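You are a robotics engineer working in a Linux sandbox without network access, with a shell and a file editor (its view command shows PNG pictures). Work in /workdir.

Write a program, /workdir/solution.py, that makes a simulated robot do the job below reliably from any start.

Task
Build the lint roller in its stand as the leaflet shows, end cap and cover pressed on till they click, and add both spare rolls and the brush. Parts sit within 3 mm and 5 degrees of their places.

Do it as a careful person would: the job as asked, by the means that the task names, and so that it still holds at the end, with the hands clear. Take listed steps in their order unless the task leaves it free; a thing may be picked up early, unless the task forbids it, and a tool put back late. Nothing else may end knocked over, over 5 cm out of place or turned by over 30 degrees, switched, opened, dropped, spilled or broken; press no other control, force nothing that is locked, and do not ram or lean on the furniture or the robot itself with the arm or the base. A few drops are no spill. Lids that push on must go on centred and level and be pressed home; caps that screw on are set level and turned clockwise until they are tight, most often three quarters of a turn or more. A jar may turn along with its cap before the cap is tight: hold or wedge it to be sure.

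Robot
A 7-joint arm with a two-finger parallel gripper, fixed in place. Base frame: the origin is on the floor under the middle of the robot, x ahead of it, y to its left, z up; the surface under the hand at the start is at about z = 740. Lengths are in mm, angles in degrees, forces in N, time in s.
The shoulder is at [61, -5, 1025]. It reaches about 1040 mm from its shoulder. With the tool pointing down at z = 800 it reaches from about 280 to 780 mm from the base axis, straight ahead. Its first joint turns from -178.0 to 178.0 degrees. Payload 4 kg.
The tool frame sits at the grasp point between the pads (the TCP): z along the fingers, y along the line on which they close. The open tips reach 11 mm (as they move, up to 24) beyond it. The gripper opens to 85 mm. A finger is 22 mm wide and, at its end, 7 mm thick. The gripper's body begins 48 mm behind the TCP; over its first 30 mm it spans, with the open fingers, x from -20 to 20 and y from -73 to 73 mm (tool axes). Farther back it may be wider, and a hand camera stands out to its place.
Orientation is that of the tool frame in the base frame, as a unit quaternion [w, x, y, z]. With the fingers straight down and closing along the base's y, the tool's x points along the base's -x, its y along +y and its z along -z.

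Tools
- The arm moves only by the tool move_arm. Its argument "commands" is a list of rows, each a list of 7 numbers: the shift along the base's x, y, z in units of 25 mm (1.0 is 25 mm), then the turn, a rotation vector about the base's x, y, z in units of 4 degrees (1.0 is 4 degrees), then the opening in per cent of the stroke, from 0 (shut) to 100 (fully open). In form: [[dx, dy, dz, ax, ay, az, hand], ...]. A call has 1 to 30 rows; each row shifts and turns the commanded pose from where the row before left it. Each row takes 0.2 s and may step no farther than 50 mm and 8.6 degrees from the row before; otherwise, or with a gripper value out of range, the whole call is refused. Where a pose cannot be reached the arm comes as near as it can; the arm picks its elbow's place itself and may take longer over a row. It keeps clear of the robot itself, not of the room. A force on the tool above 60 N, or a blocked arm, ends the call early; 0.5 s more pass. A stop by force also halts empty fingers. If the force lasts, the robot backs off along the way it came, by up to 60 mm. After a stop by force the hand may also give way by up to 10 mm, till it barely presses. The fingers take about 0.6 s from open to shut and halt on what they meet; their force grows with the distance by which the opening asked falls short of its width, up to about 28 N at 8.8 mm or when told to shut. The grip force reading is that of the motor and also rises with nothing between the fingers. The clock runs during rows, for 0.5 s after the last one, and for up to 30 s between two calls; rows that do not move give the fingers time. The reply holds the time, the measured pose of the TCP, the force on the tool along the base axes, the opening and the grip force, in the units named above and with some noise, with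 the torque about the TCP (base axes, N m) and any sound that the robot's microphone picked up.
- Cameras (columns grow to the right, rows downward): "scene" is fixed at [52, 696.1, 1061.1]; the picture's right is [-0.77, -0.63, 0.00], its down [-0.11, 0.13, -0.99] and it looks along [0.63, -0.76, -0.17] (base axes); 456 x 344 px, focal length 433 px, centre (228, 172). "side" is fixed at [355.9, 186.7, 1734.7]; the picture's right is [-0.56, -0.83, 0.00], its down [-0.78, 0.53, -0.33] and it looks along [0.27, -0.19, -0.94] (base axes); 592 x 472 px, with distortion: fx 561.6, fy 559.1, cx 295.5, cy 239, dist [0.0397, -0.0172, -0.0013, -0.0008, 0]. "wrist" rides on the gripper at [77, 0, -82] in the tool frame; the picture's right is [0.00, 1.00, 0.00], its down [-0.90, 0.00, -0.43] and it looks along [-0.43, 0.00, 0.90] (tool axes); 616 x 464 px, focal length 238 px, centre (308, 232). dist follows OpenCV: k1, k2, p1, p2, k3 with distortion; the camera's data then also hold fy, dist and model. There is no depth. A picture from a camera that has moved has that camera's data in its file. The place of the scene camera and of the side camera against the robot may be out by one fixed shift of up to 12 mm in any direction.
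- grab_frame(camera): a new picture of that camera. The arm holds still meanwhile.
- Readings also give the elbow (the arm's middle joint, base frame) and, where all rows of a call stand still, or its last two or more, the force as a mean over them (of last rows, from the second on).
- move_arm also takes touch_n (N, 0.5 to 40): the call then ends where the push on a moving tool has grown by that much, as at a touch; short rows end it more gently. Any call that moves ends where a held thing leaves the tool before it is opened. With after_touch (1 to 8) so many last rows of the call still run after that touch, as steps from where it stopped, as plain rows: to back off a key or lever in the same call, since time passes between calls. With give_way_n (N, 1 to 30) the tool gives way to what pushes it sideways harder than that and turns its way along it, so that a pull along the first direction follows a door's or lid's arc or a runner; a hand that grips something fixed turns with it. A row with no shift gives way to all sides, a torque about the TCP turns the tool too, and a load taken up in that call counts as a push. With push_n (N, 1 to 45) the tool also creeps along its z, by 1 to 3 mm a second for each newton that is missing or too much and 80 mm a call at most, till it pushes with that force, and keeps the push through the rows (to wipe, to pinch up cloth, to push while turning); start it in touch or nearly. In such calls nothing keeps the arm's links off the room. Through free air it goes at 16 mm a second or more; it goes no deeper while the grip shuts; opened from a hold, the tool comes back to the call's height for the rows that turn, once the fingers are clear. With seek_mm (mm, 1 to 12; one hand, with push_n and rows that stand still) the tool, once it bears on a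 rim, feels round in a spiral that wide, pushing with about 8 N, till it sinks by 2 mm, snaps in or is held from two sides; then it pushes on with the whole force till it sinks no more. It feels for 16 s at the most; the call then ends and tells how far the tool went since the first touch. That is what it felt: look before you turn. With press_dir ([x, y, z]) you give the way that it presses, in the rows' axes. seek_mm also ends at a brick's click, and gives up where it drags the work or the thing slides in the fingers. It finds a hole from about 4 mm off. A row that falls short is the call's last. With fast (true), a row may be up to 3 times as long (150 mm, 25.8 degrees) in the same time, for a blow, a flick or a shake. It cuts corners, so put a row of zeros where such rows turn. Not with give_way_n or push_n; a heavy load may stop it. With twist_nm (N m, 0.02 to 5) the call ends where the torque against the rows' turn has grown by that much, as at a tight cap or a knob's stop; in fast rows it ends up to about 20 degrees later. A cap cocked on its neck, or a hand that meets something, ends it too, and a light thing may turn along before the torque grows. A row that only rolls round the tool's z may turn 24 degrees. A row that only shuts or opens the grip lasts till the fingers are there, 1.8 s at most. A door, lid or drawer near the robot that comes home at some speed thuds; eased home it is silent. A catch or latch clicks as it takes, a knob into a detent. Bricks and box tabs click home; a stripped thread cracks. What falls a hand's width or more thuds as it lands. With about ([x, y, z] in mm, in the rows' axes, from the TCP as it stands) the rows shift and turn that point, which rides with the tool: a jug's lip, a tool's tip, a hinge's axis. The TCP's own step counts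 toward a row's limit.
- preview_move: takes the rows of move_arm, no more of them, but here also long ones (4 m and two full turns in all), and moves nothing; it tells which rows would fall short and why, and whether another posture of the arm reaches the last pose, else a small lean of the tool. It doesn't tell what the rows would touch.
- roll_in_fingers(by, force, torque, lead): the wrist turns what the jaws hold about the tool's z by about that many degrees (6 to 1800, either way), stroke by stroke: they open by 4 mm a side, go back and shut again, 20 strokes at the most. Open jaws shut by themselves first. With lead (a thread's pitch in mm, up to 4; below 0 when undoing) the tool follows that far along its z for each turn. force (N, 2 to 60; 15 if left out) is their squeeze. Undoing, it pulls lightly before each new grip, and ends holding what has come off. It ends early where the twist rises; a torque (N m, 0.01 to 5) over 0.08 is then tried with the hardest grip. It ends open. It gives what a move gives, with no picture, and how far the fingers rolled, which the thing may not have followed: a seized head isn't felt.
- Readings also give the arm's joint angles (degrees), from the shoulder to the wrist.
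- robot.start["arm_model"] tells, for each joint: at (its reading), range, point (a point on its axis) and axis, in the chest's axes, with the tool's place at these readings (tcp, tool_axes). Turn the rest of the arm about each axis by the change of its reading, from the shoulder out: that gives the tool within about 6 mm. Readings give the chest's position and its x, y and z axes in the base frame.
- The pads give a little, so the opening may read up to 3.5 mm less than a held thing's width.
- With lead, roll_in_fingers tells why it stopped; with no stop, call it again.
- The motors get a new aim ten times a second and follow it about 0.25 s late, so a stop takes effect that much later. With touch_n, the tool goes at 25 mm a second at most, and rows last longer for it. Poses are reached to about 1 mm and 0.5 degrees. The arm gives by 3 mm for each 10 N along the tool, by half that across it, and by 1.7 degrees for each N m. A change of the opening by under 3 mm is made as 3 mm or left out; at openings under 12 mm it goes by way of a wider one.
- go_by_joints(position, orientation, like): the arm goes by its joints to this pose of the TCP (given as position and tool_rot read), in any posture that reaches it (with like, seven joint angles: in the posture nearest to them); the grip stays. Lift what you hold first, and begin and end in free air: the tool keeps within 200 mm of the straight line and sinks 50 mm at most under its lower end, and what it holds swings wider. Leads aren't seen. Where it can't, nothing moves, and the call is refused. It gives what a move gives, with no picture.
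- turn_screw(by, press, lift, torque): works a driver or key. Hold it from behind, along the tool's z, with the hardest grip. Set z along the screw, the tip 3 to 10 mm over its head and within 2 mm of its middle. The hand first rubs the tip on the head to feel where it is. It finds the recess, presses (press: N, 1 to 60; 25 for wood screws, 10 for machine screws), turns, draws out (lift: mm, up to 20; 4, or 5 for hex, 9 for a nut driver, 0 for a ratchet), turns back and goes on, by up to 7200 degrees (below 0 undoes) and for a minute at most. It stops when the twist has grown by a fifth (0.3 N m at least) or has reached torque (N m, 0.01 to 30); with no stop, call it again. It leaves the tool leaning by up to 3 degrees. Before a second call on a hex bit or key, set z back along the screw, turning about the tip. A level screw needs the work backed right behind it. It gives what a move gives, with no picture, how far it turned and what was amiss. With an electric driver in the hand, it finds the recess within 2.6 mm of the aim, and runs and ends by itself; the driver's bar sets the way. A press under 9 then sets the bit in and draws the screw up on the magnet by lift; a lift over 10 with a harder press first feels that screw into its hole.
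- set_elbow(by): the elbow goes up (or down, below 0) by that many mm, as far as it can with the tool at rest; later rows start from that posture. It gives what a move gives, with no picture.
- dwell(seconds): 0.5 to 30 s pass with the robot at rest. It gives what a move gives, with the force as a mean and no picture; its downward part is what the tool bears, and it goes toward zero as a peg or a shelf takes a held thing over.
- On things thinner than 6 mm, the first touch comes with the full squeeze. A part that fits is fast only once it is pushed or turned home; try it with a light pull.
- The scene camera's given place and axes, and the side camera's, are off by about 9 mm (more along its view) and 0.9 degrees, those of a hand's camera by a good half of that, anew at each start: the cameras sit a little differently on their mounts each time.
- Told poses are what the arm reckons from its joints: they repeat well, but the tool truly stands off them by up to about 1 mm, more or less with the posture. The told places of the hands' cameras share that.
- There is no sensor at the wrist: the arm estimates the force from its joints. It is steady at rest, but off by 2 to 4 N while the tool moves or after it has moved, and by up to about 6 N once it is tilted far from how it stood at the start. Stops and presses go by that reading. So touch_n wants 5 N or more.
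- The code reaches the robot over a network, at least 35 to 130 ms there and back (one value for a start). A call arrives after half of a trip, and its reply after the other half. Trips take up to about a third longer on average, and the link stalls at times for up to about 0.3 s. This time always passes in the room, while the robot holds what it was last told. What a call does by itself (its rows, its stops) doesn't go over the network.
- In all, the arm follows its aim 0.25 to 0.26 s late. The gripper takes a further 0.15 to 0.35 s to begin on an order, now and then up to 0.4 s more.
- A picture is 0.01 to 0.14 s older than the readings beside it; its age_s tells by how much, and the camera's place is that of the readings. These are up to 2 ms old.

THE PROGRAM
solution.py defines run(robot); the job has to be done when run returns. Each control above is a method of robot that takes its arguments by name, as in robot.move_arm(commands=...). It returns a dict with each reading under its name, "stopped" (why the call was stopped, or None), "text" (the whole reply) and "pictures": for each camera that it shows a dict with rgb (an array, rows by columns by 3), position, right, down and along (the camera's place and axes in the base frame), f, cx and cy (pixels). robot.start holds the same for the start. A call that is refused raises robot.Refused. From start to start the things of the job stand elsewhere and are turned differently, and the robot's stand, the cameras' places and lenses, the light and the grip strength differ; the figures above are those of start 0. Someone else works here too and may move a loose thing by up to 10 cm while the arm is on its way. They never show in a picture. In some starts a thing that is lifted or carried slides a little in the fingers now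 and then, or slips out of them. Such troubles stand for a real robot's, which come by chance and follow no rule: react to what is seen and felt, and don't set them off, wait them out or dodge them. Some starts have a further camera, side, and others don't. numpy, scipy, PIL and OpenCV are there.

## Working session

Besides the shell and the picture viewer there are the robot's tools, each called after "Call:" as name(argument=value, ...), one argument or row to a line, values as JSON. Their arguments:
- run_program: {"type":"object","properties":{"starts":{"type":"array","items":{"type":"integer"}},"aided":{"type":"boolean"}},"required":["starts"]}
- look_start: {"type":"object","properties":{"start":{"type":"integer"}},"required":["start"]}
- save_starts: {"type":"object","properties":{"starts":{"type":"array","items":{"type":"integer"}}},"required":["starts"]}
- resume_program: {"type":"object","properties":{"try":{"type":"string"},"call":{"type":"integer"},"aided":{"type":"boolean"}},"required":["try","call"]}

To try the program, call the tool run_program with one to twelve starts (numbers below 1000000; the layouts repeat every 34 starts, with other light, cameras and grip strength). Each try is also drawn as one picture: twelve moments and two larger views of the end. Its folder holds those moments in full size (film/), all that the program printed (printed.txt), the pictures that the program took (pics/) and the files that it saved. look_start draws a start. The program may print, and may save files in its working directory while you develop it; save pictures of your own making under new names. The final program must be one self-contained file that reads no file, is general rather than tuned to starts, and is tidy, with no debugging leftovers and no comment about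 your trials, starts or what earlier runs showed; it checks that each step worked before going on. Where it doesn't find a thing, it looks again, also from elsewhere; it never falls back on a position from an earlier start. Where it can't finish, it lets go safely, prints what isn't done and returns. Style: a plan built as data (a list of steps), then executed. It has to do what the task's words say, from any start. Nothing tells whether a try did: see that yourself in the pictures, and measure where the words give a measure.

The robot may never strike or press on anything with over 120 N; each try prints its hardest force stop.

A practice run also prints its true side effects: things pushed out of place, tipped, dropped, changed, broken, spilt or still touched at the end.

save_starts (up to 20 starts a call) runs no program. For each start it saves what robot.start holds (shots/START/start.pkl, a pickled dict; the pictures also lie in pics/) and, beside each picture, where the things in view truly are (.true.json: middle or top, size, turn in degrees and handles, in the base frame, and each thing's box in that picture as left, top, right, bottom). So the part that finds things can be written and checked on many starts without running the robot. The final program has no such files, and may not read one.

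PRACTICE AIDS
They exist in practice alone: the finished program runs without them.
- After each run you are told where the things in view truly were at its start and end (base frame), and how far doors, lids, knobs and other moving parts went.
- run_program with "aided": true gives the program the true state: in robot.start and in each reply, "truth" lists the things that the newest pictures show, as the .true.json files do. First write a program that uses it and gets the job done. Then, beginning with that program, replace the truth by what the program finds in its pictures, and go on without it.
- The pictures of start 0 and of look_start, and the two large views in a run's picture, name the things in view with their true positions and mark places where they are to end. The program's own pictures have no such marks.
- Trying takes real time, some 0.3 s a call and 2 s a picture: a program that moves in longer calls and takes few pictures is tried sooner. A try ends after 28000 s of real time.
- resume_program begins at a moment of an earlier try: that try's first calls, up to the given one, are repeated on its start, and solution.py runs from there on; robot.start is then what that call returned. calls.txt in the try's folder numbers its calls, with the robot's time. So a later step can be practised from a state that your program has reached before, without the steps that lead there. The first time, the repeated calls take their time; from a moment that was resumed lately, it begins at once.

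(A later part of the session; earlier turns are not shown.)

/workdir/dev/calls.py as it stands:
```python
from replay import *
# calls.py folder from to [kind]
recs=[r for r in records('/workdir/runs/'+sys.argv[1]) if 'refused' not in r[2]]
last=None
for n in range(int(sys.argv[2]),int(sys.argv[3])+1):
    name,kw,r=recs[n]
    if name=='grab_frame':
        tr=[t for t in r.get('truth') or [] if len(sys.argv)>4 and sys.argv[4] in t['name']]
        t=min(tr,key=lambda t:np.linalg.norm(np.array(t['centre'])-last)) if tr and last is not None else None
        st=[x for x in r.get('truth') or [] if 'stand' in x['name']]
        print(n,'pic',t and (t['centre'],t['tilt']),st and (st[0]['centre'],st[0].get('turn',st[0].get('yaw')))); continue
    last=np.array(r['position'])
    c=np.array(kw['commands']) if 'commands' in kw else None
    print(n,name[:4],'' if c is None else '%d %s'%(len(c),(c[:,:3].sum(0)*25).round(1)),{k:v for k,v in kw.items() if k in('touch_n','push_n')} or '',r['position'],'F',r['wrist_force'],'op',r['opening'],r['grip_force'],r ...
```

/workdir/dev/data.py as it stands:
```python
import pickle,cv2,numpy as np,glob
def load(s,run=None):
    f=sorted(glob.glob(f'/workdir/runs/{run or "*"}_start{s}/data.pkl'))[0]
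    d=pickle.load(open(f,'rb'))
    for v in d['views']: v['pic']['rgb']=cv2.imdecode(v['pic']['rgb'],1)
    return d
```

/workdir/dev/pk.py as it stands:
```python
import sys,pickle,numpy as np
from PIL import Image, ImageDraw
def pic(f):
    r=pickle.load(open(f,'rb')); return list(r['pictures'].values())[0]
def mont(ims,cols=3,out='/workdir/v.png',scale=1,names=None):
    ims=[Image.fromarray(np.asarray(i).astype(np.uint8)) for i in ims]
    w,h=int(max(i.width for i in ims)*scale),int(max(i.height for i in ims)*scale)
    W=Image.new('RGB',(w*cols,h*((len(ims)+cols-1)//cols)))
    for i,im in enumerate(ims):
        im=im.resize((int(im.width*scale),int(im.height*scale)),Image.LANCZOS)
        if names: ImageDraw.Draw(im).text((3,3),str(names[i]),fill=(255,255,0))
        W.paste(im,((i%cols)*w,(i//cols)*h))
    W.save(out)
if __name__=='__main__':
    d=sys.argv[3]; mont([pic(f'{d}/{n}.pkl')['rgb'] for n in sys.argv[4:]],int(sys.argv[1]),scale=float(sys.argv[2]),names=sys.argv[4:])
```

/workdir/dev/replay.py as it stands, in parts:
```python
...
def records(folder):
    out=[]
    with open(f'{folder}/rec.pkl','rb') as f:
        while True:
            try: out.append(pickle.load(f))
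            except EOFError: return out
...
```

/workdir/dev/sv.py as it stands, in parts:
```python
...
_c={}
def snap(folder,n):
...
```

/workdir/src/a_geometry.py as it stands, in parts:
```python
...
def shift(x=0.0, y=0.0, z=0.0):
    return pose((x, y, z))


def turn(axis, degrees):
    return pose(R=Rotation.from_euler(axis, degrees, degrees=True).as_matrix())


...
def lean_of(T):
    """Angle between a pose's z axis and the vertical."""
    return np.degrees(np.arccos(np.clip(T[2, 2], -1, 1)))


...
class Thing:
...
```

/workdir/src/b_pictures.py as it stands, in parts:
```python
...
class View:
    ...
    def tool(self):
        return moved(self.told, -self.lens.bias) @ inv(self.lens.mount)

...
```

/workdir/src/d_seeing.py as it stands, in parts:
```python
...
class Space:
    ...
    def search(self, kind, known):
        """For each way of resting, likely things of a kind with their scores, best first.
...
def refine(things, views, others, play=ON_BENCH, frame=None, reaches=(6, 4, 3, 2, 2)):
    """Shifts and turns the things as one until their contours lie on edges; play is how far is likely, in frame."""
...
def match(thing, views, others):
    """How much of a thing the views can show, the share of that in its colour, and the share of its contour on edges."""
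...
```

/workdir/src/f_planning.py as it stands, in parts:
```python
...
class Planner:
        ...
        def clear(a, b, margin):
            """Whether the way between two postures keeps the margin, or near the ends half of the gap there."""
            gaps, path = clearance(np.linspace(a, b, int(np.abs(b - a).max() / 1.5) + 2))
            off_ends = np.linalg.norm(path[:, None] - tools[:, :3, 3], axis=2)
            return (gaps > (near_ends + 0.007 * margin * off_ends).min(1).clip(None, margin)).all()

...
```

Call:
resume_program(
  try="023_start66",
  call=199,
  aided=true,
)

```text
start 66: the program ran to its end; ended at 305 s after 36 calls; force stops 0; side effects: none; picture: runs/024_start66/film.png
truly, at the start (base frame, mm): roller stand middle [776.0, -52.0, 767.0], turned 106.0 degrees; roller handle middle [847.0, 341.0, 825.0], turned -75.0 degrees; spool middle [660.0, -1.0, 781.0], turned 12.0 degrees; sticky roll middle [602.0, -271.0, 780.0], turned 2.0 degrees; sticky roll middle [649.0, -69.0, 780.0], turned 9.0 degrees; sticky roll middle [694.0, -241.0, 780.0], turned -102.0 degrees; clothes brush middle [661.0, -155.0, 795.0], turned -149.0 degrees; end cap middle [612.0, 171.0, 748.0], turned 88.0 degrees; roller cover middle [613.0, 280.0, 767.0], turned 71.0 degrees
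truly, at the end (base frame, mm): roller stand middle [776.0, -52.0, 767.0], turned 106.0 degrees; roller handle middle [801.0, -143.0, 839.0], turned -89.0 degrees; spool middle [802.0, -143.0, 873.0], turned -64.0 degrees; sticky roll middle [802.0, -143.0, 872.0], turned 16.0 degrees; sticky roll middle [649.0, -69.0, 780.0], turned 9.0 degrees; sticky roll middle [694.0, -241.0, 780.0], turned -102.0 degrees; clothes brush middle [661.0, -155.0, 795.0], turned -149.0 degrees; end cap middle [801.0, -143.0, 923.0], turned 14.0 degrees; roller cover middle [801.0, -143.0, 885.0], turned 165.0 degrees; leaflet middle [982.0, -83.0, 873.0], turned -88.0 degrees; handle block middle [790.0, 200.0, 755.0], turned -90.0 degrees
 [800.3, -141.7, 993.8] [-1.3, -0.5, -2.9] 0.0  
 [800.4, -141.6, 994.0] [-1.1, -0.5, -2.8] 80.8  
 [801.7, -142.5, 974.4] [-1.8, 0.4, -0.9] 80.8  
 [802.2, -142.6, 918.4] [-0.5, -0.1, 0.0] 80.8  
 [802.1, -142.6, 918.7] [-0.4, -0.1, -0.2] 80.8  
    [('andle', [802.0, -143.0, 839.0], 0), ('d cap', [802.0, -143.0, 923.0], 0), ('cover', [804.0, -144.0, 885.0], 0)]
grip [802.1, -142.6, 918.8] [-1.9, 0.4, -0.8] 54.8  
    [('andle', [802.0, -143.0, 839.0], 0), ('d cap', [802.0, -144.0, 923.0], 0), ('cover', [804.0, -144.0, 885.0], 0)]
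up [801.4, -142.4, 920.4] [-1.1, 0.3, -2.0] 54.8 snap 
up [801.7, -142.4, 924.4] [-0.6, -0.2, -2.9] 54.8  
up [801.5, -142.5, 927.0] [-1.1, 0.4, -2.5] 54.8  
    [('andle', [803.0, -144.0, 847.0], 1), ('d cap', [804.0, -144.0, 931.0], 1), ('cover', [804.0, -144.0, 893.0], 1)]
side [800.7, -141.7, 927.6] [-2.1, -0.6, -2.6] 54.8  
    [('andle', [802.0, -143.0, 847.0], 1), ('d cap', [803.0, -144.0, 931.0], 1), ('cover', [803.0, -143.0, 894.0], 1)]
down [800.9, -141.8, 919.2] [-2.4, -0.3, 4.3] 54.8  
    [('andle', [803.0, -143.0, 839.0], 1), ('d cap', [803.0, -143.0, 923.0], 1), ('cover', [803.0, -143.0, 885.0], 1)]
 [801.1, -141.3, 915.2] [-0.5, -0.9, -1.9] 80.0  
    [('andle', [802.0, -143.0, 839.0], 0), ('d cap', [802.0, -143.0, 923.0], 0), ('cover', [802.0, -143.0, 885.0], 0)]
 [800.1, -142.6, 985.5] [-0.9, 0.7, -1.7] 80.0  
 [800.5, -142.4, 985.1] [-1.2, 0.3, -1.2] 0.0  
 [799.4, -141.2, 975.7] [-1.0, -1.2, -0.8] 0.0  
 [799.8, -141.4, 965.4] [-0.6, 0.8, 1.2] 0.0  stopped in row 9: the force on
 [800.0, -141.5, 965.4] [-0.6, 1.2, 2.5] 0.0  
 [800.3, -141.1, 965.3] [-1.1, 0.4, 4.7] 0.0  
 [800.3, -141.7, 965.3] [-1.3, -0.4, 7.7] 0.0  
 [801.1, -141.3, 965.1] [-1.9, 0.9, 10.2] 0.0  
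 [801.2, -141.5, 965.1] [-1.8, -0.3, 11.6] 0.0  
 [801.3, -141.5, 965.1] [-2.0, -0.1, 13.4] 0.0  
 [802.2, -142.3, 965.0] [-2.5, 0.6, 15.5] 0.0  
 [802.2, -141.5, 965.0] [-1.8, 1.1, 17.8] 0.0  
 [802.6, -142.2, 965.0] [-3.2, 0.6, 19.6] 0.0  
 [803.1, -142.5, 964.9] [-3.0, 1.0, 21.5] 0.0  
 [803.2, -142.2, 964.9] [-3.0, 0.7, 23.5] 0.0  
 [804.0, -142.2, 964.7] [-3.1, 0.7, 26.3] 0.0  
 [799.4, -141.1, 995.1] [-1.3, -0.1, -2.9] 0.0  
    [('andle', [801.0, -143.0, 839.0], 0), ('d cap', [801.0, -143.0, 923.0], 0), ('cover', [801.0, -143.0, 885.0], 0)]
```

```bash
cd /workdir; cat > solution.py <<'E'
import numpy as np
def run(robot):
    st={'p':np.array(robot.start['position']),'w':0}
    def go(by,w=None,n=None,tag='',**k):
        if w is not None: st['w']=w
        by=np.array(by,float); n=n or int(np.linalg.norm(by)/20)+1
        r=robot.move_arm(commands=[[*map(float,by/25/n),0,0,0,st['w']/0.85]]*n,**k); st['p']=np.array(r['position'])
        print(tag,r['position'],r['wrist_force'],r['opening'],r.get('heard') or '',(r['stopped'] or '')[:30]); return r
    def tr():
        g=robot.grab_frame(camera='wrist'); print('   ',[(t['name'][-5:],t['centre'],t['tilt']) for t in g['truth'] if t['name'] in('roller cover','roller handle','end cap','roller stand')])
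    go([0,0,-8],n=3); tr()
    for d in ([0,6,0],[0,-12,0],[0,6,0],[6,0,0],[-12,0,0],[6,0,0]):
        go(d,n=3,tag=str(d)); tr()
    go([0,0,40]); tr()
E
```

```text
(no output)
```

Call:
resume_program(
  try="023_start66",
  call=199,
  aided=true,
)

```text
start 66: the program ran to its end; ended at 284 s after 16 calls; force stops 0; side effects: none; picture: runs/025_start66/film.png
truly, at the start (base frame, mm): roller stand middle [776.0, -52.0, 767.0], turned 106.0 degrees; roller handle middle [847.0, 341.0, 825.0], turned -75.0 degrees; spool middle [660.0, -1.0, 781.0], turned 12.0 degrees; sticky roll middle [602.0, -271.0, 780.0], turned 2.0 degrees; sticky roll middle [649.0, -69.0, 780.0], turned 9.0 degrees; sticky roll middle [694.0, -241.0, 780.0], turned -102.0 degrees; clothes brush middle [661.0, -155.0, 795.0], turned -149.0 degrees; end cap middle [612.0, 171.0, 748.0], turned 88.0 degrees; roller cover middle [613.0, 280.0, 767.0], turned 71.0 degrees
truly, at the end (base frame, mm): roller stand middle [776.0, -52.0, 767.0], turned 106.0 degrees; roller handle middle [801.0, -143.0, 839.0], turned -89.0 degrees; sticky roll middle [802.0, -143.0, 872.0], turned 15.0 degrees; sticky roll middle [649.0, -69.0, 780.0], turned 9.0 degrees; sticky roll middle [694.0, -241.0, 780.0], turned -102.0 degrees; clothes brush middle [661.0, -155.0, 795.0], turned -149.0 degrees; end cap middle [801.0, -143.0, 923.0], turned 14.0 degrees; roller cover middle [804.0, -144.0, 885.0], turned 165.0 degrees; leaflet middle [982.0, -83.0, 873.0], turned -88.0 degrees; handle block middle [790.0, 200.0, 755.0], turned -90.0 degrees
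 [801.6, -141.9, 965.2] [-2.6, -0.2, 8.3] 0.0  
    [('stand', [776.0, -52.0, 767.0], 0), ('andle', [803.0, -143.0, 839.0], 1), ('d cap', [805.0, -143.0, 923.0], 1), ('cover', [807.0, -144.0, 885.0], 1)]
[0, 6, 0] [801.8, -137.5, 965.1] [-1.6, -1.5, 8.3] 0.0  
    [('stand', [776.0, -52.0, 767.0], 0), ('andle', [803.0, -142.0, 839.0], 2), ('d cap', [806.0, -139.0, 923.0], 2), ('cover', [807.0, -141.0, 885.0], 2)]
[0, -12, 0] [801.6, -147.2, 965.3] [-2.7, 2.3, 8.4] 0.0  
    [('stand', [776.0, -52.0, 767.0], 0), ('andle', [803.0, -146.0, 839.0], 2), ('d cap', [805.0, -148.0, 923.0], 2), ('cover', [807.0, -148.0, 885.0], 2)]
[0, 6, 0] [801.9, -142.0, 965.2] [-0.4, -1.8, 6.6] 0.0  
    [('stand', [776.0, -52.0, 767.0], 0), ('andle', [803.0, -143.0, 839.0], 2), ('d cap', [806.0, -144.0, 923.0], 2), ('cover', [807.0, -144.0, 885.0], 2)]
[6, 0, 0] [806.6, -142.5, 965.4] [-5.4, -0.3, 9.7] 0.0  
    [('stand', [776.0, -52.0, 767.0], 0), ('andle', [805.0, -144.0, 839.0], 3), ('d cap', [810.0, -144.0, 923.0], 3), ('cover', [810.0, -144.0, 885.0], 3)]
[-12, 0, 0] [795.8, -141.7, 964.8] [0.6, 0.4, 7.2] 0.0  
    [('stand', [776.0, -52.0, 767.0], 0), ('andle', [801.0, -143.0, 839.0], 0), ('d cap', [800.0, -143.0, 923.0], 0), ('cover', [803.0, -144.0, 885.0], 0)]
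[6, 0, 0] [801.8, -142.4, 964.9] [-3.0, -0.8, 7.8] 0.0  
    [('stand', [776.0, -52.0, 767.0], 0), ('andle', [804.0, -144.0, 839.0], 1), ('d cap', [806.0, -144.0, 923.0], 1), ('cover', [807.0, -144.0, 885.0], 1)]
 [800.2, -142.1, 995.5] [0.3, -0.1, -1.9] 0.0  
    [('stand', [776.0, -52.0, 767.0], 0), ('andle', [801.0, -143.0, 839.0], 0), ('d cap', [801.0, -143.0, 923.0], 0), ('cover', [804.0, -144.0, 885.0], 0)]
```

```bash
cd /workdir/dev; python3 dev_build_check 2>/dev/null; for s in 47 49 52 54 62 67; do echo "== $s"; grep -h "picked roll\|slipped" ../runs/023_start$s/log.txt | grep -v "build_in\|let_go" | cut -c1-90; done
```

```text
== 47
 91 picked roll cost 2 tilt 10 op 43.6 4.5 ask 42.5 [-26.  57.   3.  46.  -2.  67.  -2.]
202 picked roll cost 6 tilt 30 op 44.0 3.2 ask 42.9 [-34.  59.   4.  48. -31.  86. -62.]
211 slide_in TROUBLE the part slipped out of the fingers
211 insert TROUBLE the part slipped out of the fingers
254 picked roll cost 3 tilt 10 op 43.6 3.8 ask 42.0 [-10.  37.   1.  88.  -0.  46.  -4.]
== 49
 42 pick TROUBLE the part slipped out of the fingers
217 picked roll cost 2 tilt 10 op 44.1 3.5 ask 42.5 [-27.  28.  -3. 106.  -0.  37.   9.]
346 picked roll cost 8 tilt 30 op 44.1 4.1 ask 42.5 [ 9. 37. -4. 96. 37. 61. 55.]
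372 picked roll cost 4 tilt 10 op 43.1 4.1 ask 42.0 [-20.  57.  -1.  45.  -0.  68.   5.]
373 insert TROUBLE the part slipped out of the fingers
418 picked roll cost 25 tilt 40 op 43.1 1.9 ask 42.3 [-42.  48.  -4.  91. -66.  30. -74.]
== 52
 88 pick TROUBLE the part slipped out of the fingers
127 picked roll cost 2 tilt 10 op 44.0 4.5 ask 42.0 [32. 34. -1. 94.  1. 43. -3.]
198 pick TROUBLE the part slipped out of the fingers
240 pick TROUBLE the part slipped out of the fingers
350 picked roll cost 6 tilt 40 op 44.0 2.7 ask 42.0 [-12.  57. -43.  77.  -2.  36.  67.]
353 insert TROUBLE the part slipped out of the fingers
392 picked roll cost 8 tilt 40 op 43.2 1.9 ask 42.0 [  2.  59. -38.  67.  -2.  37.  60.]
403 slide_in TROUBLE the part slipped out of the fingers
403 insert TROUBLE the part slipped out of the fingers
447 picked roll cost 32 tilt 40 op 43.6 3.7 ask 42.0 [ 12.  56. -64. 127. -51. -41. -97.]
== 54
 93 picked roll cost 2 tilt 10 op 43.3 4.6 ask 42.0 [-27.  46.   2.  68.  -2.  56.  -1.]
101 slide_in TROUBLE the part slipped out of the fingers
101 insert TROUBLE the part slipped out of the fingers
236 picked roll cost 5 tilt 30 op 42.9 2.8 ask 42.2 [-16.  47.   2.  74. -15.  86. -23.]
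262 picked roll cost 17 tilt 30 op 43.3 3.6 ask 42.0 [-44.  66. -29.  40.  -2.  64.  65.]
== 62
 86 picked roll cost 2 tilt 10 op 43.2 3.1 ask 42.0 [-28.  48.   1.  65.  -0.  57.  -1.]
250 pick TROUBLE the part slipped out of the fingers
293 picked roll cost 6 tilt 40 op 42.9 1.8 ask 42.0 [-49.  57. -34.  70.  -3.  31.  52.]
318 picked roll cost 4 tilt 10 op 43.2 2.6 ask 42.0 [-22.  41.  -2.  79.  -0.  50.   6.]
== 67
 85 picked roll cost 2 tilt 10 op 42.3 4.4 ask 42.0 [  6.  26.  -4. 108.   2.  36.   4.]
 93 slide_in TROUBLE the part slipped out of the fingers
 93 insert TROUBLE the part slipped out of the fingers
212 picked roll cost 6 tilt 30 op 43.5 2.8 ask 42.9 [-21.  48.   4.  73. -26.  80. -42.]
221 slide_in TROUBLE the part slipped out of the fingers
221 insert TROUBLE the part slipped out of the fingers
268 picked roll cost 13 tilt 10 op 43.5 2.5 ask 43.1 [ 5. 59.  2. 42. -1. 69. -4.]
```

```bash
cd /workdir/dev; python3 calls.py 023_start47 200 213 "sticky" | cut -c1-170; echo; python3 calls.py 023_start54 92 103 sticky | cut -c1-170; echo;  python3 calls.py 023_start67 84 95 sticky | cut -c1-170
```

```text
200 move 1 [0. 0. 0.]  [637.9, -234.0, 809.1] F [-1.2, -1.2, 0.0] op 50.8 0.0  
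201 move 1 [0. 0. 0.]  [637.9, -234.1, 809.3] F [-1.3, -1.3, 0.3] op 44.0 3.1  
202 move 3 [ 0.  0. 70.]  [638.1, -234.1, 878.8] F [-0.6, -2.0, -1.5] op 44.0 3.2  
203 go_b   [762.5, -106.3, 926.9] F [-2.1, -3.5, -0.4] op 44.0 2.9  
204 go_b   [762.4, -106.1, 876.4] F [-1.4, -2.9, -0.2] op 44.0 3.3  
205 pic ([764.0, -103.0, 847.0], 0) ([765.0, -127.0, 767.0], -85.0)
206 move 1 [-2.2 -3.4 -5.5]  [760.4, -110.3, 871.4] F [-0.5, -4.1, -0.3] op 44.0 3.4  
207 move 1 [-0.2  0.8 -0.5]  [759.7, -108.5, 870.6] F [-0.8, -4.3, 0.1] op 44.0 2.5  
208 move 1 [ 0.5 -1.   0.3]  [760.6, -110.2, 871.1] F [-1.1, -3.9, -0.3] op 44.0 3.3  
209 move 7 [  0.   -0.  -24.2] {'touch_n': 6} [760.7, -109.7, 846.7] F [-1.1, -2.6, -0.4] op 44.0 3.2  
210 pic ([763.0, -107.0, 817.0], 2) ([765.0, -127.0, 767.0], -85.0)
211 move 7 [  0.   -0.  -25.4] {'touch_n': 8} [760.9, -109.6, 822.4] F [-1.8, -2.8, 3.2] op 43.6 2.3  stopped in row 7: the held thing left the tool; the commande
212 move 1 [0. 0. 0.]  [760.8, -109.6, 822.2] F [-1.6, -3.3, 0.7] op 61.6 0.0  
213 move 5 [-13.4 -28.2 115.9]  [747.3, -137.7, 937.8] F [-0.4, -3.1, -0.9] op 61.6 0.0  

92 move 1 [0. 0. 0.]  [629.2, -300.4, 808.5] F [-0.1, 0.3, -0.7] op 43.3 3.8  
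93 move 3 [ 0.  0. 70.]  [629.3, -300.6, 878.5] F [1.2, 2.1, -2.5] op 43.3 4.6  
94 go_b   [614.3, 37.0, 1056.9] F [-1.0, -0.1, -1.8] op 43.3 4.9  
95 go_b   [615.0, 36.8, 1007.0] F [0.4, 2.1, -1.1] op 43.3 5.5  
96 pic ([616.0, 37.0, 979.0], 0) ([614.0, -58.0, 767.0], -91.0)
97 move 1 [-1.   0.4 -6.5]  [613.8, 37.4, 1000.4] F [0.8, 1.0, -0.8] op 43.3 4.3  
98 move 6 [  0.   -0.  -23.9] {'touch_n': 6} [613.9, 36.9, 980.7] F [1.8, 2.2, -0.6] op 43.3 4.4  stopped in row 6: the force on the tool changed by as much a
99 move 2 [ 0.  -0.  -4.2] {'touch_n': 8} [614.1, 37.5, 979.4] F [1.8, 1.1, 0.6] op 43.3 4.4  
100 pic ([615.0, 38.0, 953.0], 0) ([614.0, -58.0, 767.0], -91.0)
101 move 21 [  0.   -0.  -82.2] {'touch_n': 8} [613.9, 37.3, 957.5] F [-0.2, 2.5, -0.3] op 42.9 3.2  stopped in row 5: the held thing left the tool; the commande
102 move 1 [0. 0. 0.]  [613.8, 37.3, 957.5] F [-0.1, 2.2, 0.3] op 61.4 0.0  
103 move 5 [-10.3  -0.1 119.6]  [602.9, 37.1, 1077.4] F [0.2, 0.7, -1.9] op 61.4 0.1  

84 move 1 [0. 0. 0.]  [514.8, 80.4, 809.9] F [-0.9, 0.6, -0.1] op 42.3 4.3  
85 move 3 [ 0.  0. 70.]  [514.6, 80.1, 880.0] F [-0.4, 1.4, 0.6] op 42.3 4.4  
86 go_b   [666.5, -9.7, 1056.6] F [0.2, 0.7, -1.3] op 42.3 4.6  
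87 go_b   [697.3, -9.9, 1007.0] F [-0.1, 0.0, 0.9] op 42.3 4.3  
88 pic ([697.0, -10.0, 977.0], 0) ([696.0, -104.0, 767.0], -91.0)
89 move 1 [ 0.6 -0.1 -5.3]  [697.1, -10.0, 1000.9] F [0.0, 1.2, 0.1] op 42.3 5.0  
90 move 1 [0.8 0.  0.8]  [697.9, -9.1, 1002.3] F [-1.7, 0.8, -0.7] op 42.3 5.0  
91 move 1 [ 0.  -0.9 -0.6]  [698.1, -10.7, 1001.0] F [-0.8, 1.6, -2.0] op 42.3 4.7  
92 move 6 [ -0.    0.  -23.3] {'touch_n': 6} [699.4, -10.5, 981.7] F [-0.5, 0.4, 3.4] op 42.3 4.5  
93 move 2 [-0.  0. -4.] {'touch_n': 8} [698.4, -10.6, 976.4] F [-0.4, 1.0, -0.4] op 42.3 4.2  stopped in row 2: the held thing left the tool; the commande
94 move 1 [0. 0. 0.]  [698.4, -10.6, 976.6] F [-0.4, 1.0, 0.0] op 60.4 0.0  
95 move 5 [-10.4   0.2 119.5]  [687.4, -10.6, 1096.6] F [-1.9, 0.9, -0.1] op 60.4 0.0  
```

```bash
cd /workdir/dev; python3 - <<'E'
from replay import *
for f,n in (('023_start47',211),('023_start54',101),('023_start67',93),('023_start67',221),('023_start52',403),('023_start52',353),('023_start49',373),('023_start52',88),('023_start62',250)):
    recs=[r for r in records('/workdir/runs/'+f) if 'refused' not in r[2]]
    r=recs[n][2]; p=np.array(r['position'])
    print('=====',f,n,recs[n][0],r['position'],r['opening'],r['grip_force'],r.get('heard'),r['stopped'])
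    for k in range(n-3,n+12):
        x=recs[k][2]
        if x.get('heard'): print('   heard',k,x['heard'])
        if recs[k][0]=='grab_frame':
            tr=[(t['centre'],t['tilt']) for t in x['truth'] if t['name']=='sticky roll']
            tr=sorted(tr,key=lambda t:np.linalg.norm((t[0]-p)[:2]))[:1]
            print('   ',k,tr)
E
python3 calls.py 023_start67 208 223 sticky | cut -c1-170; python3 calls.py 023_start52 388 405 sticky | cut -c1-170
```

```text
===== 023_start47 211 move_arm [760.9, -109.6, 822.4] 43.6 2.3 None stopped in row 7: the held thing left the tool; the commanded pose is now the measured one
    210 [([763.0, -107.0, 817.0], 2)]
    218 [([763.0, -106.0, 794.0], 0)]
    220 [([763.0, -106.0, 794.0], 0)]
    222 [([763.0, -106.0, 794.0], 0)]
===== 023_start54 101 move_arm [613.9, 37.3, 957.5] 42.9 3.2 None stopped in row 5: the held thing left the tool; the commanded pose is now the measured one
    100 [([615.0, 38.0, 953.0], 0)]
    107 [([615.0, 37.0, 872.0], 0)]
    109 [([615.0, 37.0, 872.0], 0)]
    111 [([615.0, 37.0, 872.0], 0)]
===== 023_start67 93 move_arm [698.4, -10.6, 976.4] 42.3 4.2 None stopped in row 2: the held thing left the tool; the commanded pose is now the measured one
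    99 [([698.0, -9.0, 872.0], 0)]
    101 [([698.0, -9.0, 872.0], 0)]
    103 [([698.0, -9.0, 872.0], 0)]
===== 023_start67 221 move_arm [695.0, -85.7, 823.1] 43.2 2.4 None stopped in row 7: the held thing left the tool; the commanded pose is now the measured one
    220 [([696.0, -83.0, 818.0], 1)]
    228 [([696.0, -82.0, 794.0], 0)]
    230 [([696.0, -82.0, 794.0], 0)]
    232 [([696.0, -82.0, 794.0], 0)]
===== 023_start52 403 move_arm [522.8, 497.4, 822.5] 43.2 2.5 None stopped in row 6: the held thing left the tool; the commanded pose is now the measured one
    402 [([522.0, 498.0, 815.0], 1)]
    410 [([522.0, 498.0, 794.0], 0)]
    412 [([522.0, 498.0, 794.0], 0)]
    414 [([522.0, 498.0, 794.0], 0)]
===== 023_start52 353 go_by_joints [493.6, 354.9, 1062.6] 41.6 0.1 thud the held thing left the tool; the commanded pose is now the measured one
   heard 353 thud
    359 [([560.0, 435.0, 872.0], 0)]
    361 [([560.0, 435.0, 872.0], 0)]
    363 [([560.0, 435.0, 872.0], 0)]
===== 023_start49 373 go_by_joints [731.7, -118.3, 970.1] 42.8 3.1 None the held thing left the tool; the commanded pose is now the measured one
    370 [([637.0, -89.0, 872.0], 0)]
   heard 374 thud
    380 [([637.0, -89.0, 872.0], 0)]
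    382 [([637.0, -89.0, 872.0], 0)]
    384 [([637.0, -89.0, 872.0], 0)]
===== 023_start52 88 move_arm [673.0, 287.4, 879.1] 43.2 0.0 None stopped in row 3: the held thing left the tool; the commanded pose is now the measured one
    94 [([673.0, 291.0, 780.0], 0)]
    96 [([673.0, 291.0, 780.0], 0)]
    98 [([673.0, 291.0, 780.0], 0)]
===== 023_start62 250 move_arm [751.3, -270.3, 879.3] 42.0 0.0 None stopped in row 3: the held thing left the tool; the commanded pose is now the measured one
    248 [([752.0, -270.0, 780.0], 0)]
    256 [([753.0, -270.0, 780.0], 0)]
    258 [([753.0, -270.0, 780.0], 0)]
    260 [([753.0, -270.0, 780.0], 0)]
208 pic None ([696.0, -104.0, 767.0], -91.0)
209 move 1 [0. 0. 0.]  [557.3, -76.6, 810.1] F [-0.9, 0.7, -1.3] op 42.8 5.4  
210 move 1 [0. 0. 0.]  [557.3, -76.9, 809.2] F [0.0, 0.5, -0.2] op 50.8 0.1  
211 move 1 [0. 0. 0.]  [557.4, -76.9, 809.5] F [0.4, 0.4, 0.2] op 43.5 2.4  
212 move 3 [ 0.  0. 70.]  [556.7, -76.8, 879.4] F [0.7, 1.9, -1.6] op 43.5 2.8  
213 go_b   [695.4, -84.4, 927.4] F [1.4, 1.5, -1.2] op 43.5 2.8  
214 go_b   [695.7, -83.4, 877.3] F [0.8, 1.8, -0.7] op 43.5 2.6  
215 pic ([696.0, -82.0, 848.0], 0) ([696.0, -104.0, 767.0], -91.0)
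216 move 1 [-0.8 -2.1 -5.7]  [694.4, -85.9, 871.6] F [-0.5, 1.6, -0.3] op 43.5 2.1  
217 move 1 [0.5 0.4 0. ]  [695.3, -85.2, 871.5] F [0.3, 1.3, -0.4] op 43.5 2.4  
218 move 1 [-0.4 -0.3  0.1]  [694.6, -85.6, 871.8] F [0.2, 0.3, -0.3] op 43.5 2.7  
219 move 7 [  0.   -0.  -24.2] {'touch_n': 6} [694.9, -85.3, 847.1] F [0.6, 0.7, 0.1] op 43.5 2.4  
220 pic ([696.0, -83.0, 818.0], 1) ([696.0, -104.0, 767.0], -91.0)
221 move 7 [  0.   -0.  -25.5] {'touch_n': 8} [695.0, -85.7, 823.1] F [0.6, 2.7, 1.9] op 43.2 2.4  stopped in row 7: the held thing left the tool; the commande
222 move 1 [0. 0. 0.]  [694.9, -85.8, 822.7] F [-0.2, 2.0, -0.5] op 61.2 0.0  
223 move 5 [ -9.  -30.3 115.8]  [686.9, -115.2, 938.4] F [0.7, 1.1, 0.2] op 61.2 0.1  
388 move 1 [ 0.2 -0.6  0.9]  [686.9, 387.8, 809.4] F [0.7, 1.6, -1.2] op 64.4 0.1  
389 move 1 [-0.1  0.4 -0.5]  [686.8, 387.8, 809.2] F [0.6, 1.7, -1.2] op 64.4 0.0  
390 pic ([687.0, 390.0, 780.0], 0) ([512.0, 517.0, 767.0], 120.0)
391 move 1 [0. 0. 0.]  [687.0, 388.1, 808.4] F [0.1, 2.2, -0.7] op 43.2 2.2  
392 move 3 [ 0.  0. 70.]  [686.1, 388.0, 878.2] F [0.7, 1.4, -1.6] op 43.2 1.9  
393 go_b   [685.4, 388.9, 1137.9] F [1.8, 2.1, -1.2] op 43.2 1.9  
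394 go_b   [613.7, 430.7, 1042.1] F [1.1, 1.1, -1.8] op 43.2 2.1  
395 go_b   [507.3, 464.9, 1136.9] F [0.4, -1.1, -3.1] op 43.2 2.5  
396 go_b   [522.6, 498.4, 877.0] F [0.6, -1.8, -2.9] op 43.2 2.2  
397 pic ([524.0, 498.0, 846.0], 4) ([512.0, 517.0, 767.0], 120.0)
398 move 1 [ 0.4 -1.4 -7.1]  [523.1, 496.8, 869.7] F [1.0, -1.4, -3.3] op 43.2 1.7  
399 move 1 [-0.1  0.2  0.2]  [523.5, 496.8, 869.9] F [1.1, -1.6, -2.7] op 43.2 2.6  
400 move 1 [-0.5  0.2 -0. ]  [522.7, 497.1, 870.6] F [1.2, -1.1, -3.5] op 43.2 1.8  
401 move 7 [  0.    0.  -24.7] {'touch_n': 6} [522.9, 497.2, 845.2] F [1.9, -1.0, -2.5] op 43.2 2.0  
402 pic ([522.0, 498.0, 815.0], 1) ([512.0, 517.0, 767.0], 120.0)
403 move 6 [  0.    0.  -23.8] {'touch_n': 8} [522.8, 497.4, 822.5] F [0.9, -1.3, 1.6] op 43.2 2.5  stopped in row 6: the held thing left the tool; the commande
404 move 1 [0. 0. 0.]  [522.7, 497.4, 822.3] F [0.8, -1.5, -0.5] op 61.2 0.1  
405 move 5 [-33.1  19.  113.8]  [489.7, 516.1, 935.8] F [-0.3, -0.8, -2.0] op 61.2 0.1  
```

```bash
cd /workdir/dev; python3 - <<'E'
from replay import *
import re
rows=[]
for f in sorted(glob.glob('/workdir/runs/023_*')):
    recs=[r for r in records(f) if 'refused' not in r[2]]
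    for l in open(f+'/log.txt'):
        if 'picked roll' in l:
            n=int(l.split()[0]); ask=float(re.search(r'ask ([\d.]+)',l).group(1))
            g0=recs[n-1][2]['grip_force']; F=[];ev=[];z=None;op=recs[n][2]['opening']
            for k in range(n,n+25):
                name,kw,r=recs[k]
                if name=='grab_frame': continue
                if r['opening']>50: break
                F.append(r['grip_force'])
                if 'touch_n' in kw or 'push_n' in kw: ev.append('%.0f:%s F%.1f'%(r['position'][2],{'':'-'}.get(r['stopped'] or '','L' if 'left' in (r['stopped'] or '') else 'T'),r['wrist_force'][2]))
            rows.append((np.mean(F),'%s %3d g0 %.1f mean %.1f min %.1f op %.1f ask %.1f %s'%(f[-2:],n,g0,np.mean(F),min(F),op,ask,' | '.join(ev))))
for _,s in sorted(rows): print(s)
E
```

```text
58 228 g0 2.1 mean 1.5 min 1.1 op 43.7 ask 43.0 846:- F1.5 | 821:- F3.9
49 418 g0 2.9 mean 1.8 min 1.3 op 43.1 ask 42.3 850:- F-0.4 | 826:- F2.3
52 392 g0 2.2 mean 2.1 min 1.7 op 43.2 ask 42.0 845:- F-2.5 | 822:L F1.6
62 293 g0 2.4 mean 2.3 min 1.8 op 42.9 ask 42.0 846:- F-0.8 | 823:- F1.9
67 268 g0 2.9 mean 2.3 min 1.8 op 43.5 ask 43.1 847:- F0.4 | 823:- F1.1
51 204 g0 2.3 mean 2.4 min 2.0 op 43.0 ask 42.0 845:- F0.4 | 821:- F2.1
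55 251 g0 2.3 mean 2.4 min 1.9 op 44.5 ask 43.8 848:- F-0.7 | 823:- F1.2
52 350 g0 3.3 mean 2.4 min 0.1 op 44.0 ask 42.0 
67 212 g0 2.4 mean 2.5 min 2.1 op 43.5 ask 42.9 847:- F0.1 | 823:L F1.9
58  99 g0 3.2 mean 2.5 min 2.3 op 44.4 ask 43.6 976:- F-1.2 | 901:- F1.7
55  98 g0 3.1 mean 2.6 min 2.0 op 44.5 ask 43.7 979:- F-0.1 | 902:- F1.6
60 196 g0 3.0 mean 2.6 min 2.4 op 43.5 ask 42.5 848:- F0.8 | 823:- F3.8
63  90 g0 2.8 mean 2.7 min 2.1 op 44.0 ask 43.2 980:- F-0.5 | 902:- F1.2
62  86 g0 2.6 mean 2.7 min 2.3 op 43.2 ask 42.0 976:- F0.7 | 900:- F2.3
58 260 g0 2.8 mean 2.8 min 2.3 op 44.4 ask 43.2 848:- F-0.8 | 823:- F2.2
54 236 g0 2.5 mean 2.9 min 2.7 op 42.9 ask 42.2 847:- F1.2 | 823:- F3.6
60 227 g0 3.3 mean 2.9 min 2.8 op 44.0 ask 43.0 849:- F1.3 | 824:- F2.3
47 202 g0 3.1 mean 3.0 min 2.3 op 44.0 ask 42.9 847:- F-0.4 | 822:L F3.2
62 318 g0 3.8 mean 3.1 min 2.6 op 43.2 ask 42.0 848:- F-1.3 | 824:- F2.1
63 253 g0 3.5 mean 3.3 min 2.9 op 44.0 ask 43.2 847:- F-1.2 | 824:- F-0.7
60  87 g0 3.2 mean 3.3 min 2.9 op 44.0 ask 42.8 978:- F-0.2 | 902:- F4.1
66  92 g0 3.6 mean 3.4 min 2.9 op 44.4 ask 43.3 980:- F0.4 | 902:- F2.9
47 254 g0 3.8 mean 3.5 min 2.6 op 43.6 ask 42.0 846:- F0.0 | 821:- F0.6
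49 372 g0 3.4 mean 3.6 min 3.1 op 43.1 ask 42.0 
49 217 g0 3.7 mean 3.8 min 3.4 op 44.1 ask 42.5 977:- F1.3 | 901:- F4.4
51 229 g0 4.1 mean 3.8 min 2.8 op 43.8 ask 42.0 846:- F-0.8 | 822:- F0.0
55 280 g0 3.7 mean 3.8 min 3.2 op 43.1 ask 42.2 848:- F0.1 | 823:- F1.8
49 346 g0 4.1 mean 3.9 min 3.6 op 44.1 ask 42.5 847:- F1.6 | 826:- F4.2
52 447 g0 4.0 mean 3.9 min 3.3 op 43.6 ask 42.0 850:- F-3.2 | 828:- F0.6
63 227 g0 4.2 mean 3.9 min 3.7 op 43.5 ask 42.0 846:- F-0.7 | 823:- F-0.3
54 262 g0 3.8 mean 4.0 min 3.6 op 43.3 ask 42.0 847:- F0.5 | 823:- F2.2
47  91 g0 3.9 mean 4.1 min 3.5 op 43.6 ask 42.5 978:- F0.2 | 902:- F2.0
52 127 g0 3.9 mean 4.3 min 3.9 op 44.0 ask 42.0 978:- F-1.3 | 900:- F-1.7
54  93 g0 3.8 mean 4.5 min 3.2 op 43.3 ask 42.0 981:T F-0.6 | 979:- F0.6 | 958:L F-0.3
51  97 g0 4.3 mean 4.6 min 4.3 op 43.8 ask 42.0 979:- F3.8 | 895:- F-0.4
67  85 g0 4.3 mean 4.6 min 4.2 op 42.3 ask 42.0 982:- F3.4 | 976:L F-0.4
```

```bash
cd /workdir/dev; sed -n 1,60p ../runs/023_start49/log.txt | cut -c1-190
```

```text
 30   build [-0.01 -0.01  0.08] [-0. -0. -0.] m 5.72 1.00 0.80
 30   open end evidence 0.0313
 30 survey 13 level 740.0 0 stan(639,6,0) leaf(864,-10,29) hand(526,292,0) roll(500,-186,0) roll(735,-236,0) roll(533,-54,0) spoo(622,198,0) brus(718,-31,0) cap(532,20,0) cove(737,119,90)
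 33   measure handle [-0.53 -0.06 -0.  ] [-0. -0. -0.] m 1.00 0.82 0.98 est-true [ 0.16 -0.48 -0.5 ] tilt 0/0.0
 35   measure handle [ 0.01 -0.3  -0.  ] [-0.  0. -0.] m 1.00 0.97 0.99 est-true [ 0.17 -0.78 -0.5 ] tilt 0/0.0
 40   measure handle [ 0.23  0.05 -0.  ] [-0.  0. -0.] m 0.96 1.00 0.95 est-true [ 0.4  -0.73 -0.5 ] tilt 0/0.0
 42 pick TROUBLE the part slipped out of the fingers
 42 build_in TROUBLE the part slipped out of the fingers
 72   build [-0.01  0.03  0.05] [-0.   -0.    0.04] m 5.83 0.99 0.83
 72   open end evidence 0.0337
 72 survey 13 level 740.0 0 stan(639,6,0) leaf(864,-10,29) hand(530,294,0) roll(735,-236,0) roll(500,-186,0) roll(533,-54,0) spoo(622,198,0) brus(718,-31,0) cap(532,20,0) cove(737,119,90)
 76   measure handle [-0.34 -0.57 -0.  ] [-0.  0. -0.] m 1.00 0.81 1.00 est-true [-0.79 -0.83 -0.5 ] tilt 0/0.0
 78   measure handle [ 0.23  0.38 -0.  ] [-0.  0.  0.] m 1.00 0.96 0.99 est-true [-0.56 -0.44 -0.5 ] tilt 0/0.0
 83   measure handle [ 0.02  0.13 -0.  ] [-0.  0.  0.] m 0.96 1.00 0.92 est-true [-0.54 -0.31 -0.5 ] tilt 0/0.0
 85 picked handle cost 2 tilt 10 op 11.6 31.8 ask 0.0 [32. 31. -1. 84.  1. 55. -2.]
 89   load handle [ 0.6  -0.    1.44] [-0.   -0.22 -0.  ]  -> m 0.00 0.00 0.69 est-true [ 0.49 -0.44  5.03] tilt 0/0.3
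 89   build [0.05 0.34 0.01] [0.   0.   0.07] m 0.84 0.99 0.91
 94   load handle [0. 0. 0.] [0. 0. 0.]  -> m 0.00 0.00 0.64 est-true [ 0.02 -0.69  5.01] tilt 0/0.2
 94   build [-0.22 -0.26  0.01] [ 0.    0.   -0.07] m 0.82 0.99 0.90
 96 slid handle False [ 0.93 -0.16  5.45] [0.14 0.12 0.11] F [-0.2  0.5 11.1]  clicks 0 [-6. 37.  3. 82. -1. 51. -6.]
 98   load handle [0. 0. 0.] [0. 0. 0.]  -> m 0.00 0.00 0.63 est-true [ 0.68 -0.1   4.79] tilt 0/0.2
 98   build [ 0.1  -0.03  0.01] [0.   0.   0.04] m 0.84 1.00 0.90
103   load handle [0. 0. 0.] [0. 0. 0.]  -> m 0.00 0.00 0.64 est-true [0.33 0.19 5.45] tilt 1/0.2
103   build [-0.02  0.28  0.02] [ 0.   -0.   -0.04] m 0.82 0.99 0.90
105 slid handle False [ 0.7  -0.57  5.42] [ 0.09 -0.46 -0.2 ] F [-1.3 -1.6 12. ]  clicks 0 [-6. 37.  4. 83. -1. 50. -6.]
107   load handle [0. 0. 0.] [0. 0. 0.]  -> m 0.00 0.00 0.62 est-true [0.36 0.18 5.42] tilt 0/0.2
107   build [ 0.06 -0.04  0.01] [ 0.   -0.    0.03] m 0.84 0.99 0.89
112   load handle [0. 0. 0.] [0. 0. 0.]  -> m 0.00 0.00 0.64 est-true [ 0.79 -0.55  4.83] tilt 1/0.3
112   build [-0.1  -0.22  0.01] [ 0.   -0.   -0.05] m 0.81 0.99 0.90
114 slid handle False [ 1.17 -0.4   5.3 ] [-0.22 -0.3  -0.34] F [-1.2  0.4 11.9]  clicks 0 [-6. 37.  4. 83. -1. 50. -7.]
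115 build_in TROUBLE the handle does not go in
120   load handle [0. 0. 0.] [0. 0. 0.]  -> m 0.00 0.00 0.72 est-true [0.63 0.54 4.52] tilt 0/0.2
124 set down
153   build [ 0.11 -0.26  0.05] [-0.   -0.   -0.03] m 5.90 1.00 0.86
153   open end evidence -0.0457
153 survey 13 level 740.0 0 stan(639,6,0) leaf(864,-10,29) hand(529,292,0) roll(500,-186,0) roll(735,-236,0) roll(533,-54,0) spoo(622,198,0) brus(718,-31,0) cap(532,20,0) cove(737,119,90)
157   measure handle [-0.29  0.13 -0.  ] [-0.  0. -0.] m 1.00 0.80 1.00 est-true [ 0.13  0.18 -0.5 ] tilt 0/0.0
159   measure handle [ 0.25 -0.12  0.  ] [-0.  0. -0.] m 1.00 0.97 0.97 est-true [ 0.38  0.06 -0.5 ] tilt 0/0.0
164   measure handle [ 0.05  0.04 -0.  ] [-0.  0. -0.] m 0.96 1.00 0.94 est-true [ 0.44  0.1  -0.5 ] tilt 0/0.0
166 picked handle cost 2 tilt 10 op 11.6 31.8 ask 0.0 [32. 31. -1. 85.  1. 55. -3.]
170   load handle [-0.09  0.   -0.66] [-0.    0.09 -0.  ]  -> m 0.00 0.00 0.95 est-true [-0.26 -0.09 -0.45] tilt 0/0.1
170   build [-0.02  0.22 -0.01] [-0.  0.  0.] m 0.84 1.00 0.92
173   load handle [0. 0. 0.] [0. 0. 0.]  -> m 0.00 0.00 0.91 est-true [-0.22 -0.36 -0.12] tilt 0/0.1
173   build [-0.2   0.23  0.02] [ 0.  0. -0.] m 0.83 0.99 0.89
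174 slid handle True [-0.51  0.12 -0.11] [ 0.09 -0.07 -0.  ] F [-0.4  0.1  3.6]  clicks 0 [-6. 38.  3. 83. -1. 50. -6.]
177   build [0.14 0.08 0.  ] [ 0.   -0.    0.12] m 0.80 1.00 0.88
177   confirm handle True m 1.00 1.00 0.96 est-true [-0.29  0.4  -0.37] tilt 0/0.4
177   build [-0. -0.  0.] [ 0. -0. -0.] m 0.80 1.00 0.89 tip [-0.01 -0.02  0.  ] off [-0.71  1.04 -0.14] m 1.00 1.00 0.96
177 == step 0 True 330s
181   measure spool [-0.61 -0.4   0.  ] [-0. -0. -0.] m 1.00 0.97 0.98 est-true [-0.39 -0.81 -0.35] tilt 0/0.0
183   measure spool [ 0.56 -0.31  0.  ] [-0. -0. -0.] m 1.00 0.96 0.86 est-true [ 0.18 -1.12 -0.35] tilt 0/0.0
188   measure spool [-0.16  0.29  0.  ] [-0. -0. -0.] m 1.00 0.96 0.75 est-true [ 0.01 -0.83 -0.34] tilt 0/0.0
190 picked spool cost 8 tilt 10 op 30.4 31.9 ask 0.0 [ 29.  41.  12.  79.  -2.  52. -34.]
193   load spool [ 0.53 -0.01 -0.28] [ 0.   -0.06  0.  ]  -> m 0.00 0.00 0.82 est-true [-0.18 -0.14  0.14] tilt 0/0.2
193   build [ 0.  -0.1 -0. ] [ 0.    0.   -0.06] m 0.80 1.00 0.89 tip [-0.04  0.06 -0.  ] off [-0.55  0.99 -0.14] m 0.81 0.99 0.97
198   load spool [0. 0. 0.] [0. 0. 0.]  -> m 0.00 0.00 0.86 est-true [-0.53 -0.65 -0.14] tilt 0/0.4
198   build [-0.15 -0.11  0.  ] [0.   0.   0.04] m 0.80 0.99 0.89 tip [-0.18 -0.23  0.  ] off [-0.68  1.08 -0.14] m 0.68 0.98 0.93
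199 slid spool True [-0.14 -0.16  0.35] [-0.41 -0.25 -0.2 ] F [-0.1  2.1  4.3]  clicks 0 [-6. 37.  3. 83. -0. 50. -7.]
202   build [0.29 0.07 0.  ] [ 0.   -0.    0.03] m 0.80 1.00 0.89 tip [0.76 0.64 0.  ] off [-0.11  0.67 -0.14] m 0.32 0.76 0.94
202   confirm spool True m 0.82 0.97 0.88 est-true [-0.05  0.52 -0.21] tilt 0/0.1
```

```bash
cd /workdir/dev; cat tl.py; cat sv.py; cat lib.py
```

```text
from replay import *
# tl.py folder name from to : timeline of the true places of a kind
recs=[r for r in records('/workdir/runs/'+sys.argv[1]) if 'refused' not in r[2]]; seen=set()
for n in range(int(sys.argv[3]),min(int(sys.argv[4]),len(recs))):
    name,kw,r=recs[n]; new=[]
    for t in r.get('truth') or []:
        key=(*np.round(np.array(t['centre'])/2),t['tilt']//3)
        if sys.argv[2] in t['name'] and key not in seen: seen.add(key); new.append((t['centre'],t['tilt']))
    if new or r.get('heard') or r.get('stopped'): print(n,name[:4],r.get('position',''),r.get('wrist_force',''),r.get('opening',''),r.get('heard') or '',(r.get('stopped') or '')[:50],*new)
from replay import *
_c={}
def snap(folder,n):
    if folder not in _c: _c[folder]=(pickle.load(open(f'/workdir/runs/{folder}/snap.pkl','rb')),[r for r in records('/workdir/runs/'+folder) if 'refused' not in r[2]])
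    S,recs=_c[folder]; s=S[n]; lens=Lens(); lens.__dict__=s['lens']
    p=recs[n][2]['pictures']['wrist']; p={**p,'rgb':cv2.imdecode(p['rgb'],1)}
    v=View(p,lens,s['opening']); pal=Palette.__new__(Palette); pal.__dict__=s['pal']; pal.paint(v)
    th=[Thing(k,T.copy()) for k,T in s['things']]
    load=th[s['load']] if s['load'] else None
    if load: load.T=v.tool@s['in_hand']
    return v,th,load,s
def fitpic(v,thing,things,z=3,gamma=.7,pad=25,raw=False):
    im=(255*(v.rgb/255.)**gamma).astype(np.uint8); im=cv2.resize(im,None,fx=z,fy=z,interpolation=cv2.INTER_CUBIC)
    P,Tn=v.contour_of(thing,things); off,w,_=v.misfit(P,Tn,2.5); U=v.project(P)
    if not raw:
      for u,o,ww in zip((U+.5)*z,off,w): cv2.circle(im,(int(u[0]),int(u[1])),1,(0,255,0) if abs(o)<.9 and ww>.5 else (255,255,0) if abs(o)<.9 else (255,0,0),-1)
    a=np.maximum(U.min(0)-pad,0).astype(int)*z; b=(U.max(0)+pad).astype(int)*z
    return im[a[1]:b[1],a[0]:b[0]]
import sys,pickle,time,types; sys.path.insert(0,'/workdir/dev')
import build
exec(compile(build.source(),'sol','exec'))
from data import load
from pk import mont,pic
np.set_printoptions(precision=2,suppress=True,linewidth=170)
NAMES={'roller stand':'stand','roller handle':'handle','spool':'spool','sticky roll':'roll','end cap':'cap','roller cover':'cover','clothes brush':'brush'}
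def true_things(truth):
    out=[]
    for t in truth:
        if t['name'] not in NAMES: continue
        k=NAMES[t['name']]; c=t['centre']
        if any(o.kind==k and np.linalg.norm(o.middle-c)<20 for o in out): continue
        if k=='cover': T=shift(c[0],c[1],767.3)@turn('z',t['yaw'])@turn('y',90)@shift(z=-52.8)
        else: T=shift(c[0],c[1],740)@turn('z',t['yaw'])
        out.append(Thing(k,T))
    return out
def tool_pose(st):
    q=st['tool_rot']; return pose(st['position'],Rotation.from_quat([*q[1:],q[0]]).as_matrix())
def views_of(s):
    d=load(s); st=pickle.load(open(f'/workdir/shots/{s}/start.pkl','rb'))
    lens=Lens(); lens.note(tool_pose(st),st['pictures']['wrist'])
    for v in d['views']: lens.note(tool_pose(v['state']),v['pic'])
    V=[]
    for v in d['views']:
        V.append(View(v['pic'],lens,v['state']['opening'])); V[-1].name=v['name']
    return d,lens,V
def overlay(v,things,z=1,gamma=1,mask=False,col=(255,0,0)):
    im=(255*(v.rgb/255.)**gamma).astype(np.uint8)
    if mask: im[v.room==0]=im[v.room==0]//2+np.array([0,0,90],np.uint8)
    im=cv2.resize(im,None,fx=z,fy=z,interpolation=cv2.INTER_CUBIC)
    for t in things:
        P,_=v.contour_of(t,things)
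        for u in (v.project(P)+.5)*z:
            if z>=2: cv2.circle(im,(int(u[0]),int(u[1])),1,col,-1)
            else: im[int(u[1]),int(u[0])]=col
    return im
```

```bash
cd /workdir/dev; cat > ml.py <<'E'
from sv import *
import sv
def cands(view,part,others,before):
    jaws = view.tool @ np.diag([1, (view.opening + 0.5) / ROLL_WIDTH if part.kind == 'roll' else 1, 1, 1])
    rate=lambda T: match(Thing(part.kind, jaws @ T), [view], others)
    def fit(across, along, pivot):
        guess = Thing(part.kind, jaws @ turn('y', pivot) @ shift(across) @ before @ shift(z=along))
        refine([guess], [view], others, (0.5, 0.05, 0.5, 0.01, 1, 0.01), view.tool, (8, 5, 3, 2))
        T = inv(jaws) @ guess.T
        return rate(T).edges, (across,along,pivot), T
    return [(rate(before).edges,None,before)]+list(itertools.starmap(fit, itertools.product((0,-4, 4), (0,-10, -5, 5, 10), (0,-16, -8, 8, 16))))
out=[]
for f in sys.argv[2:]:
    f=f.split('/')[-1]
    S=pickle.load(open(f'/workdir/runs/{f}/snap.pkl','rb'))
    for n,s in S.items():
        if not s['load']: continue
        v,th,load,s=snap(f,n); t=time.time()
        c=cands(v,load,[x for x in th if x is not load],s['in_hand'])
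        tr=[x for x in s['truth'] if NAMES.get(x['name'])==load.kind]
        if not tr: continue
        x=min(tr,key=lambda x:np.linalg.norm(x['centre']-load.middle))
        out.append((f,n,load.kind,x['tilt'],time.time()-t,[(e,g,Thing(load.kind,v.tool@T).middle-x['centre'],lean_of(v.tool@T)) for e,g,T in c]))
    sv._c.clear()
pickle.dump(out,open(sys.argv[1],'wb'))
E
export OMP_NUM_THREADS=1 OPENBLAS_NUM_THREADS=1; (timeout 560 python3 ml.py ml_a.pkl ../runs/023_* &  timeout 560 python3 ml.py ml_b.pkl ../runs/020_* ; wait) 2>&1 | tail; ls -la ml_*.pkl
```

```text
-rw-r--r-- 1 agent agent 1638061 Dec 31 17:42 ml_a.pkl
-rw-r--r-- 1 agent agent 1686690 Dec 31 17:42 ml_b.pkl
```

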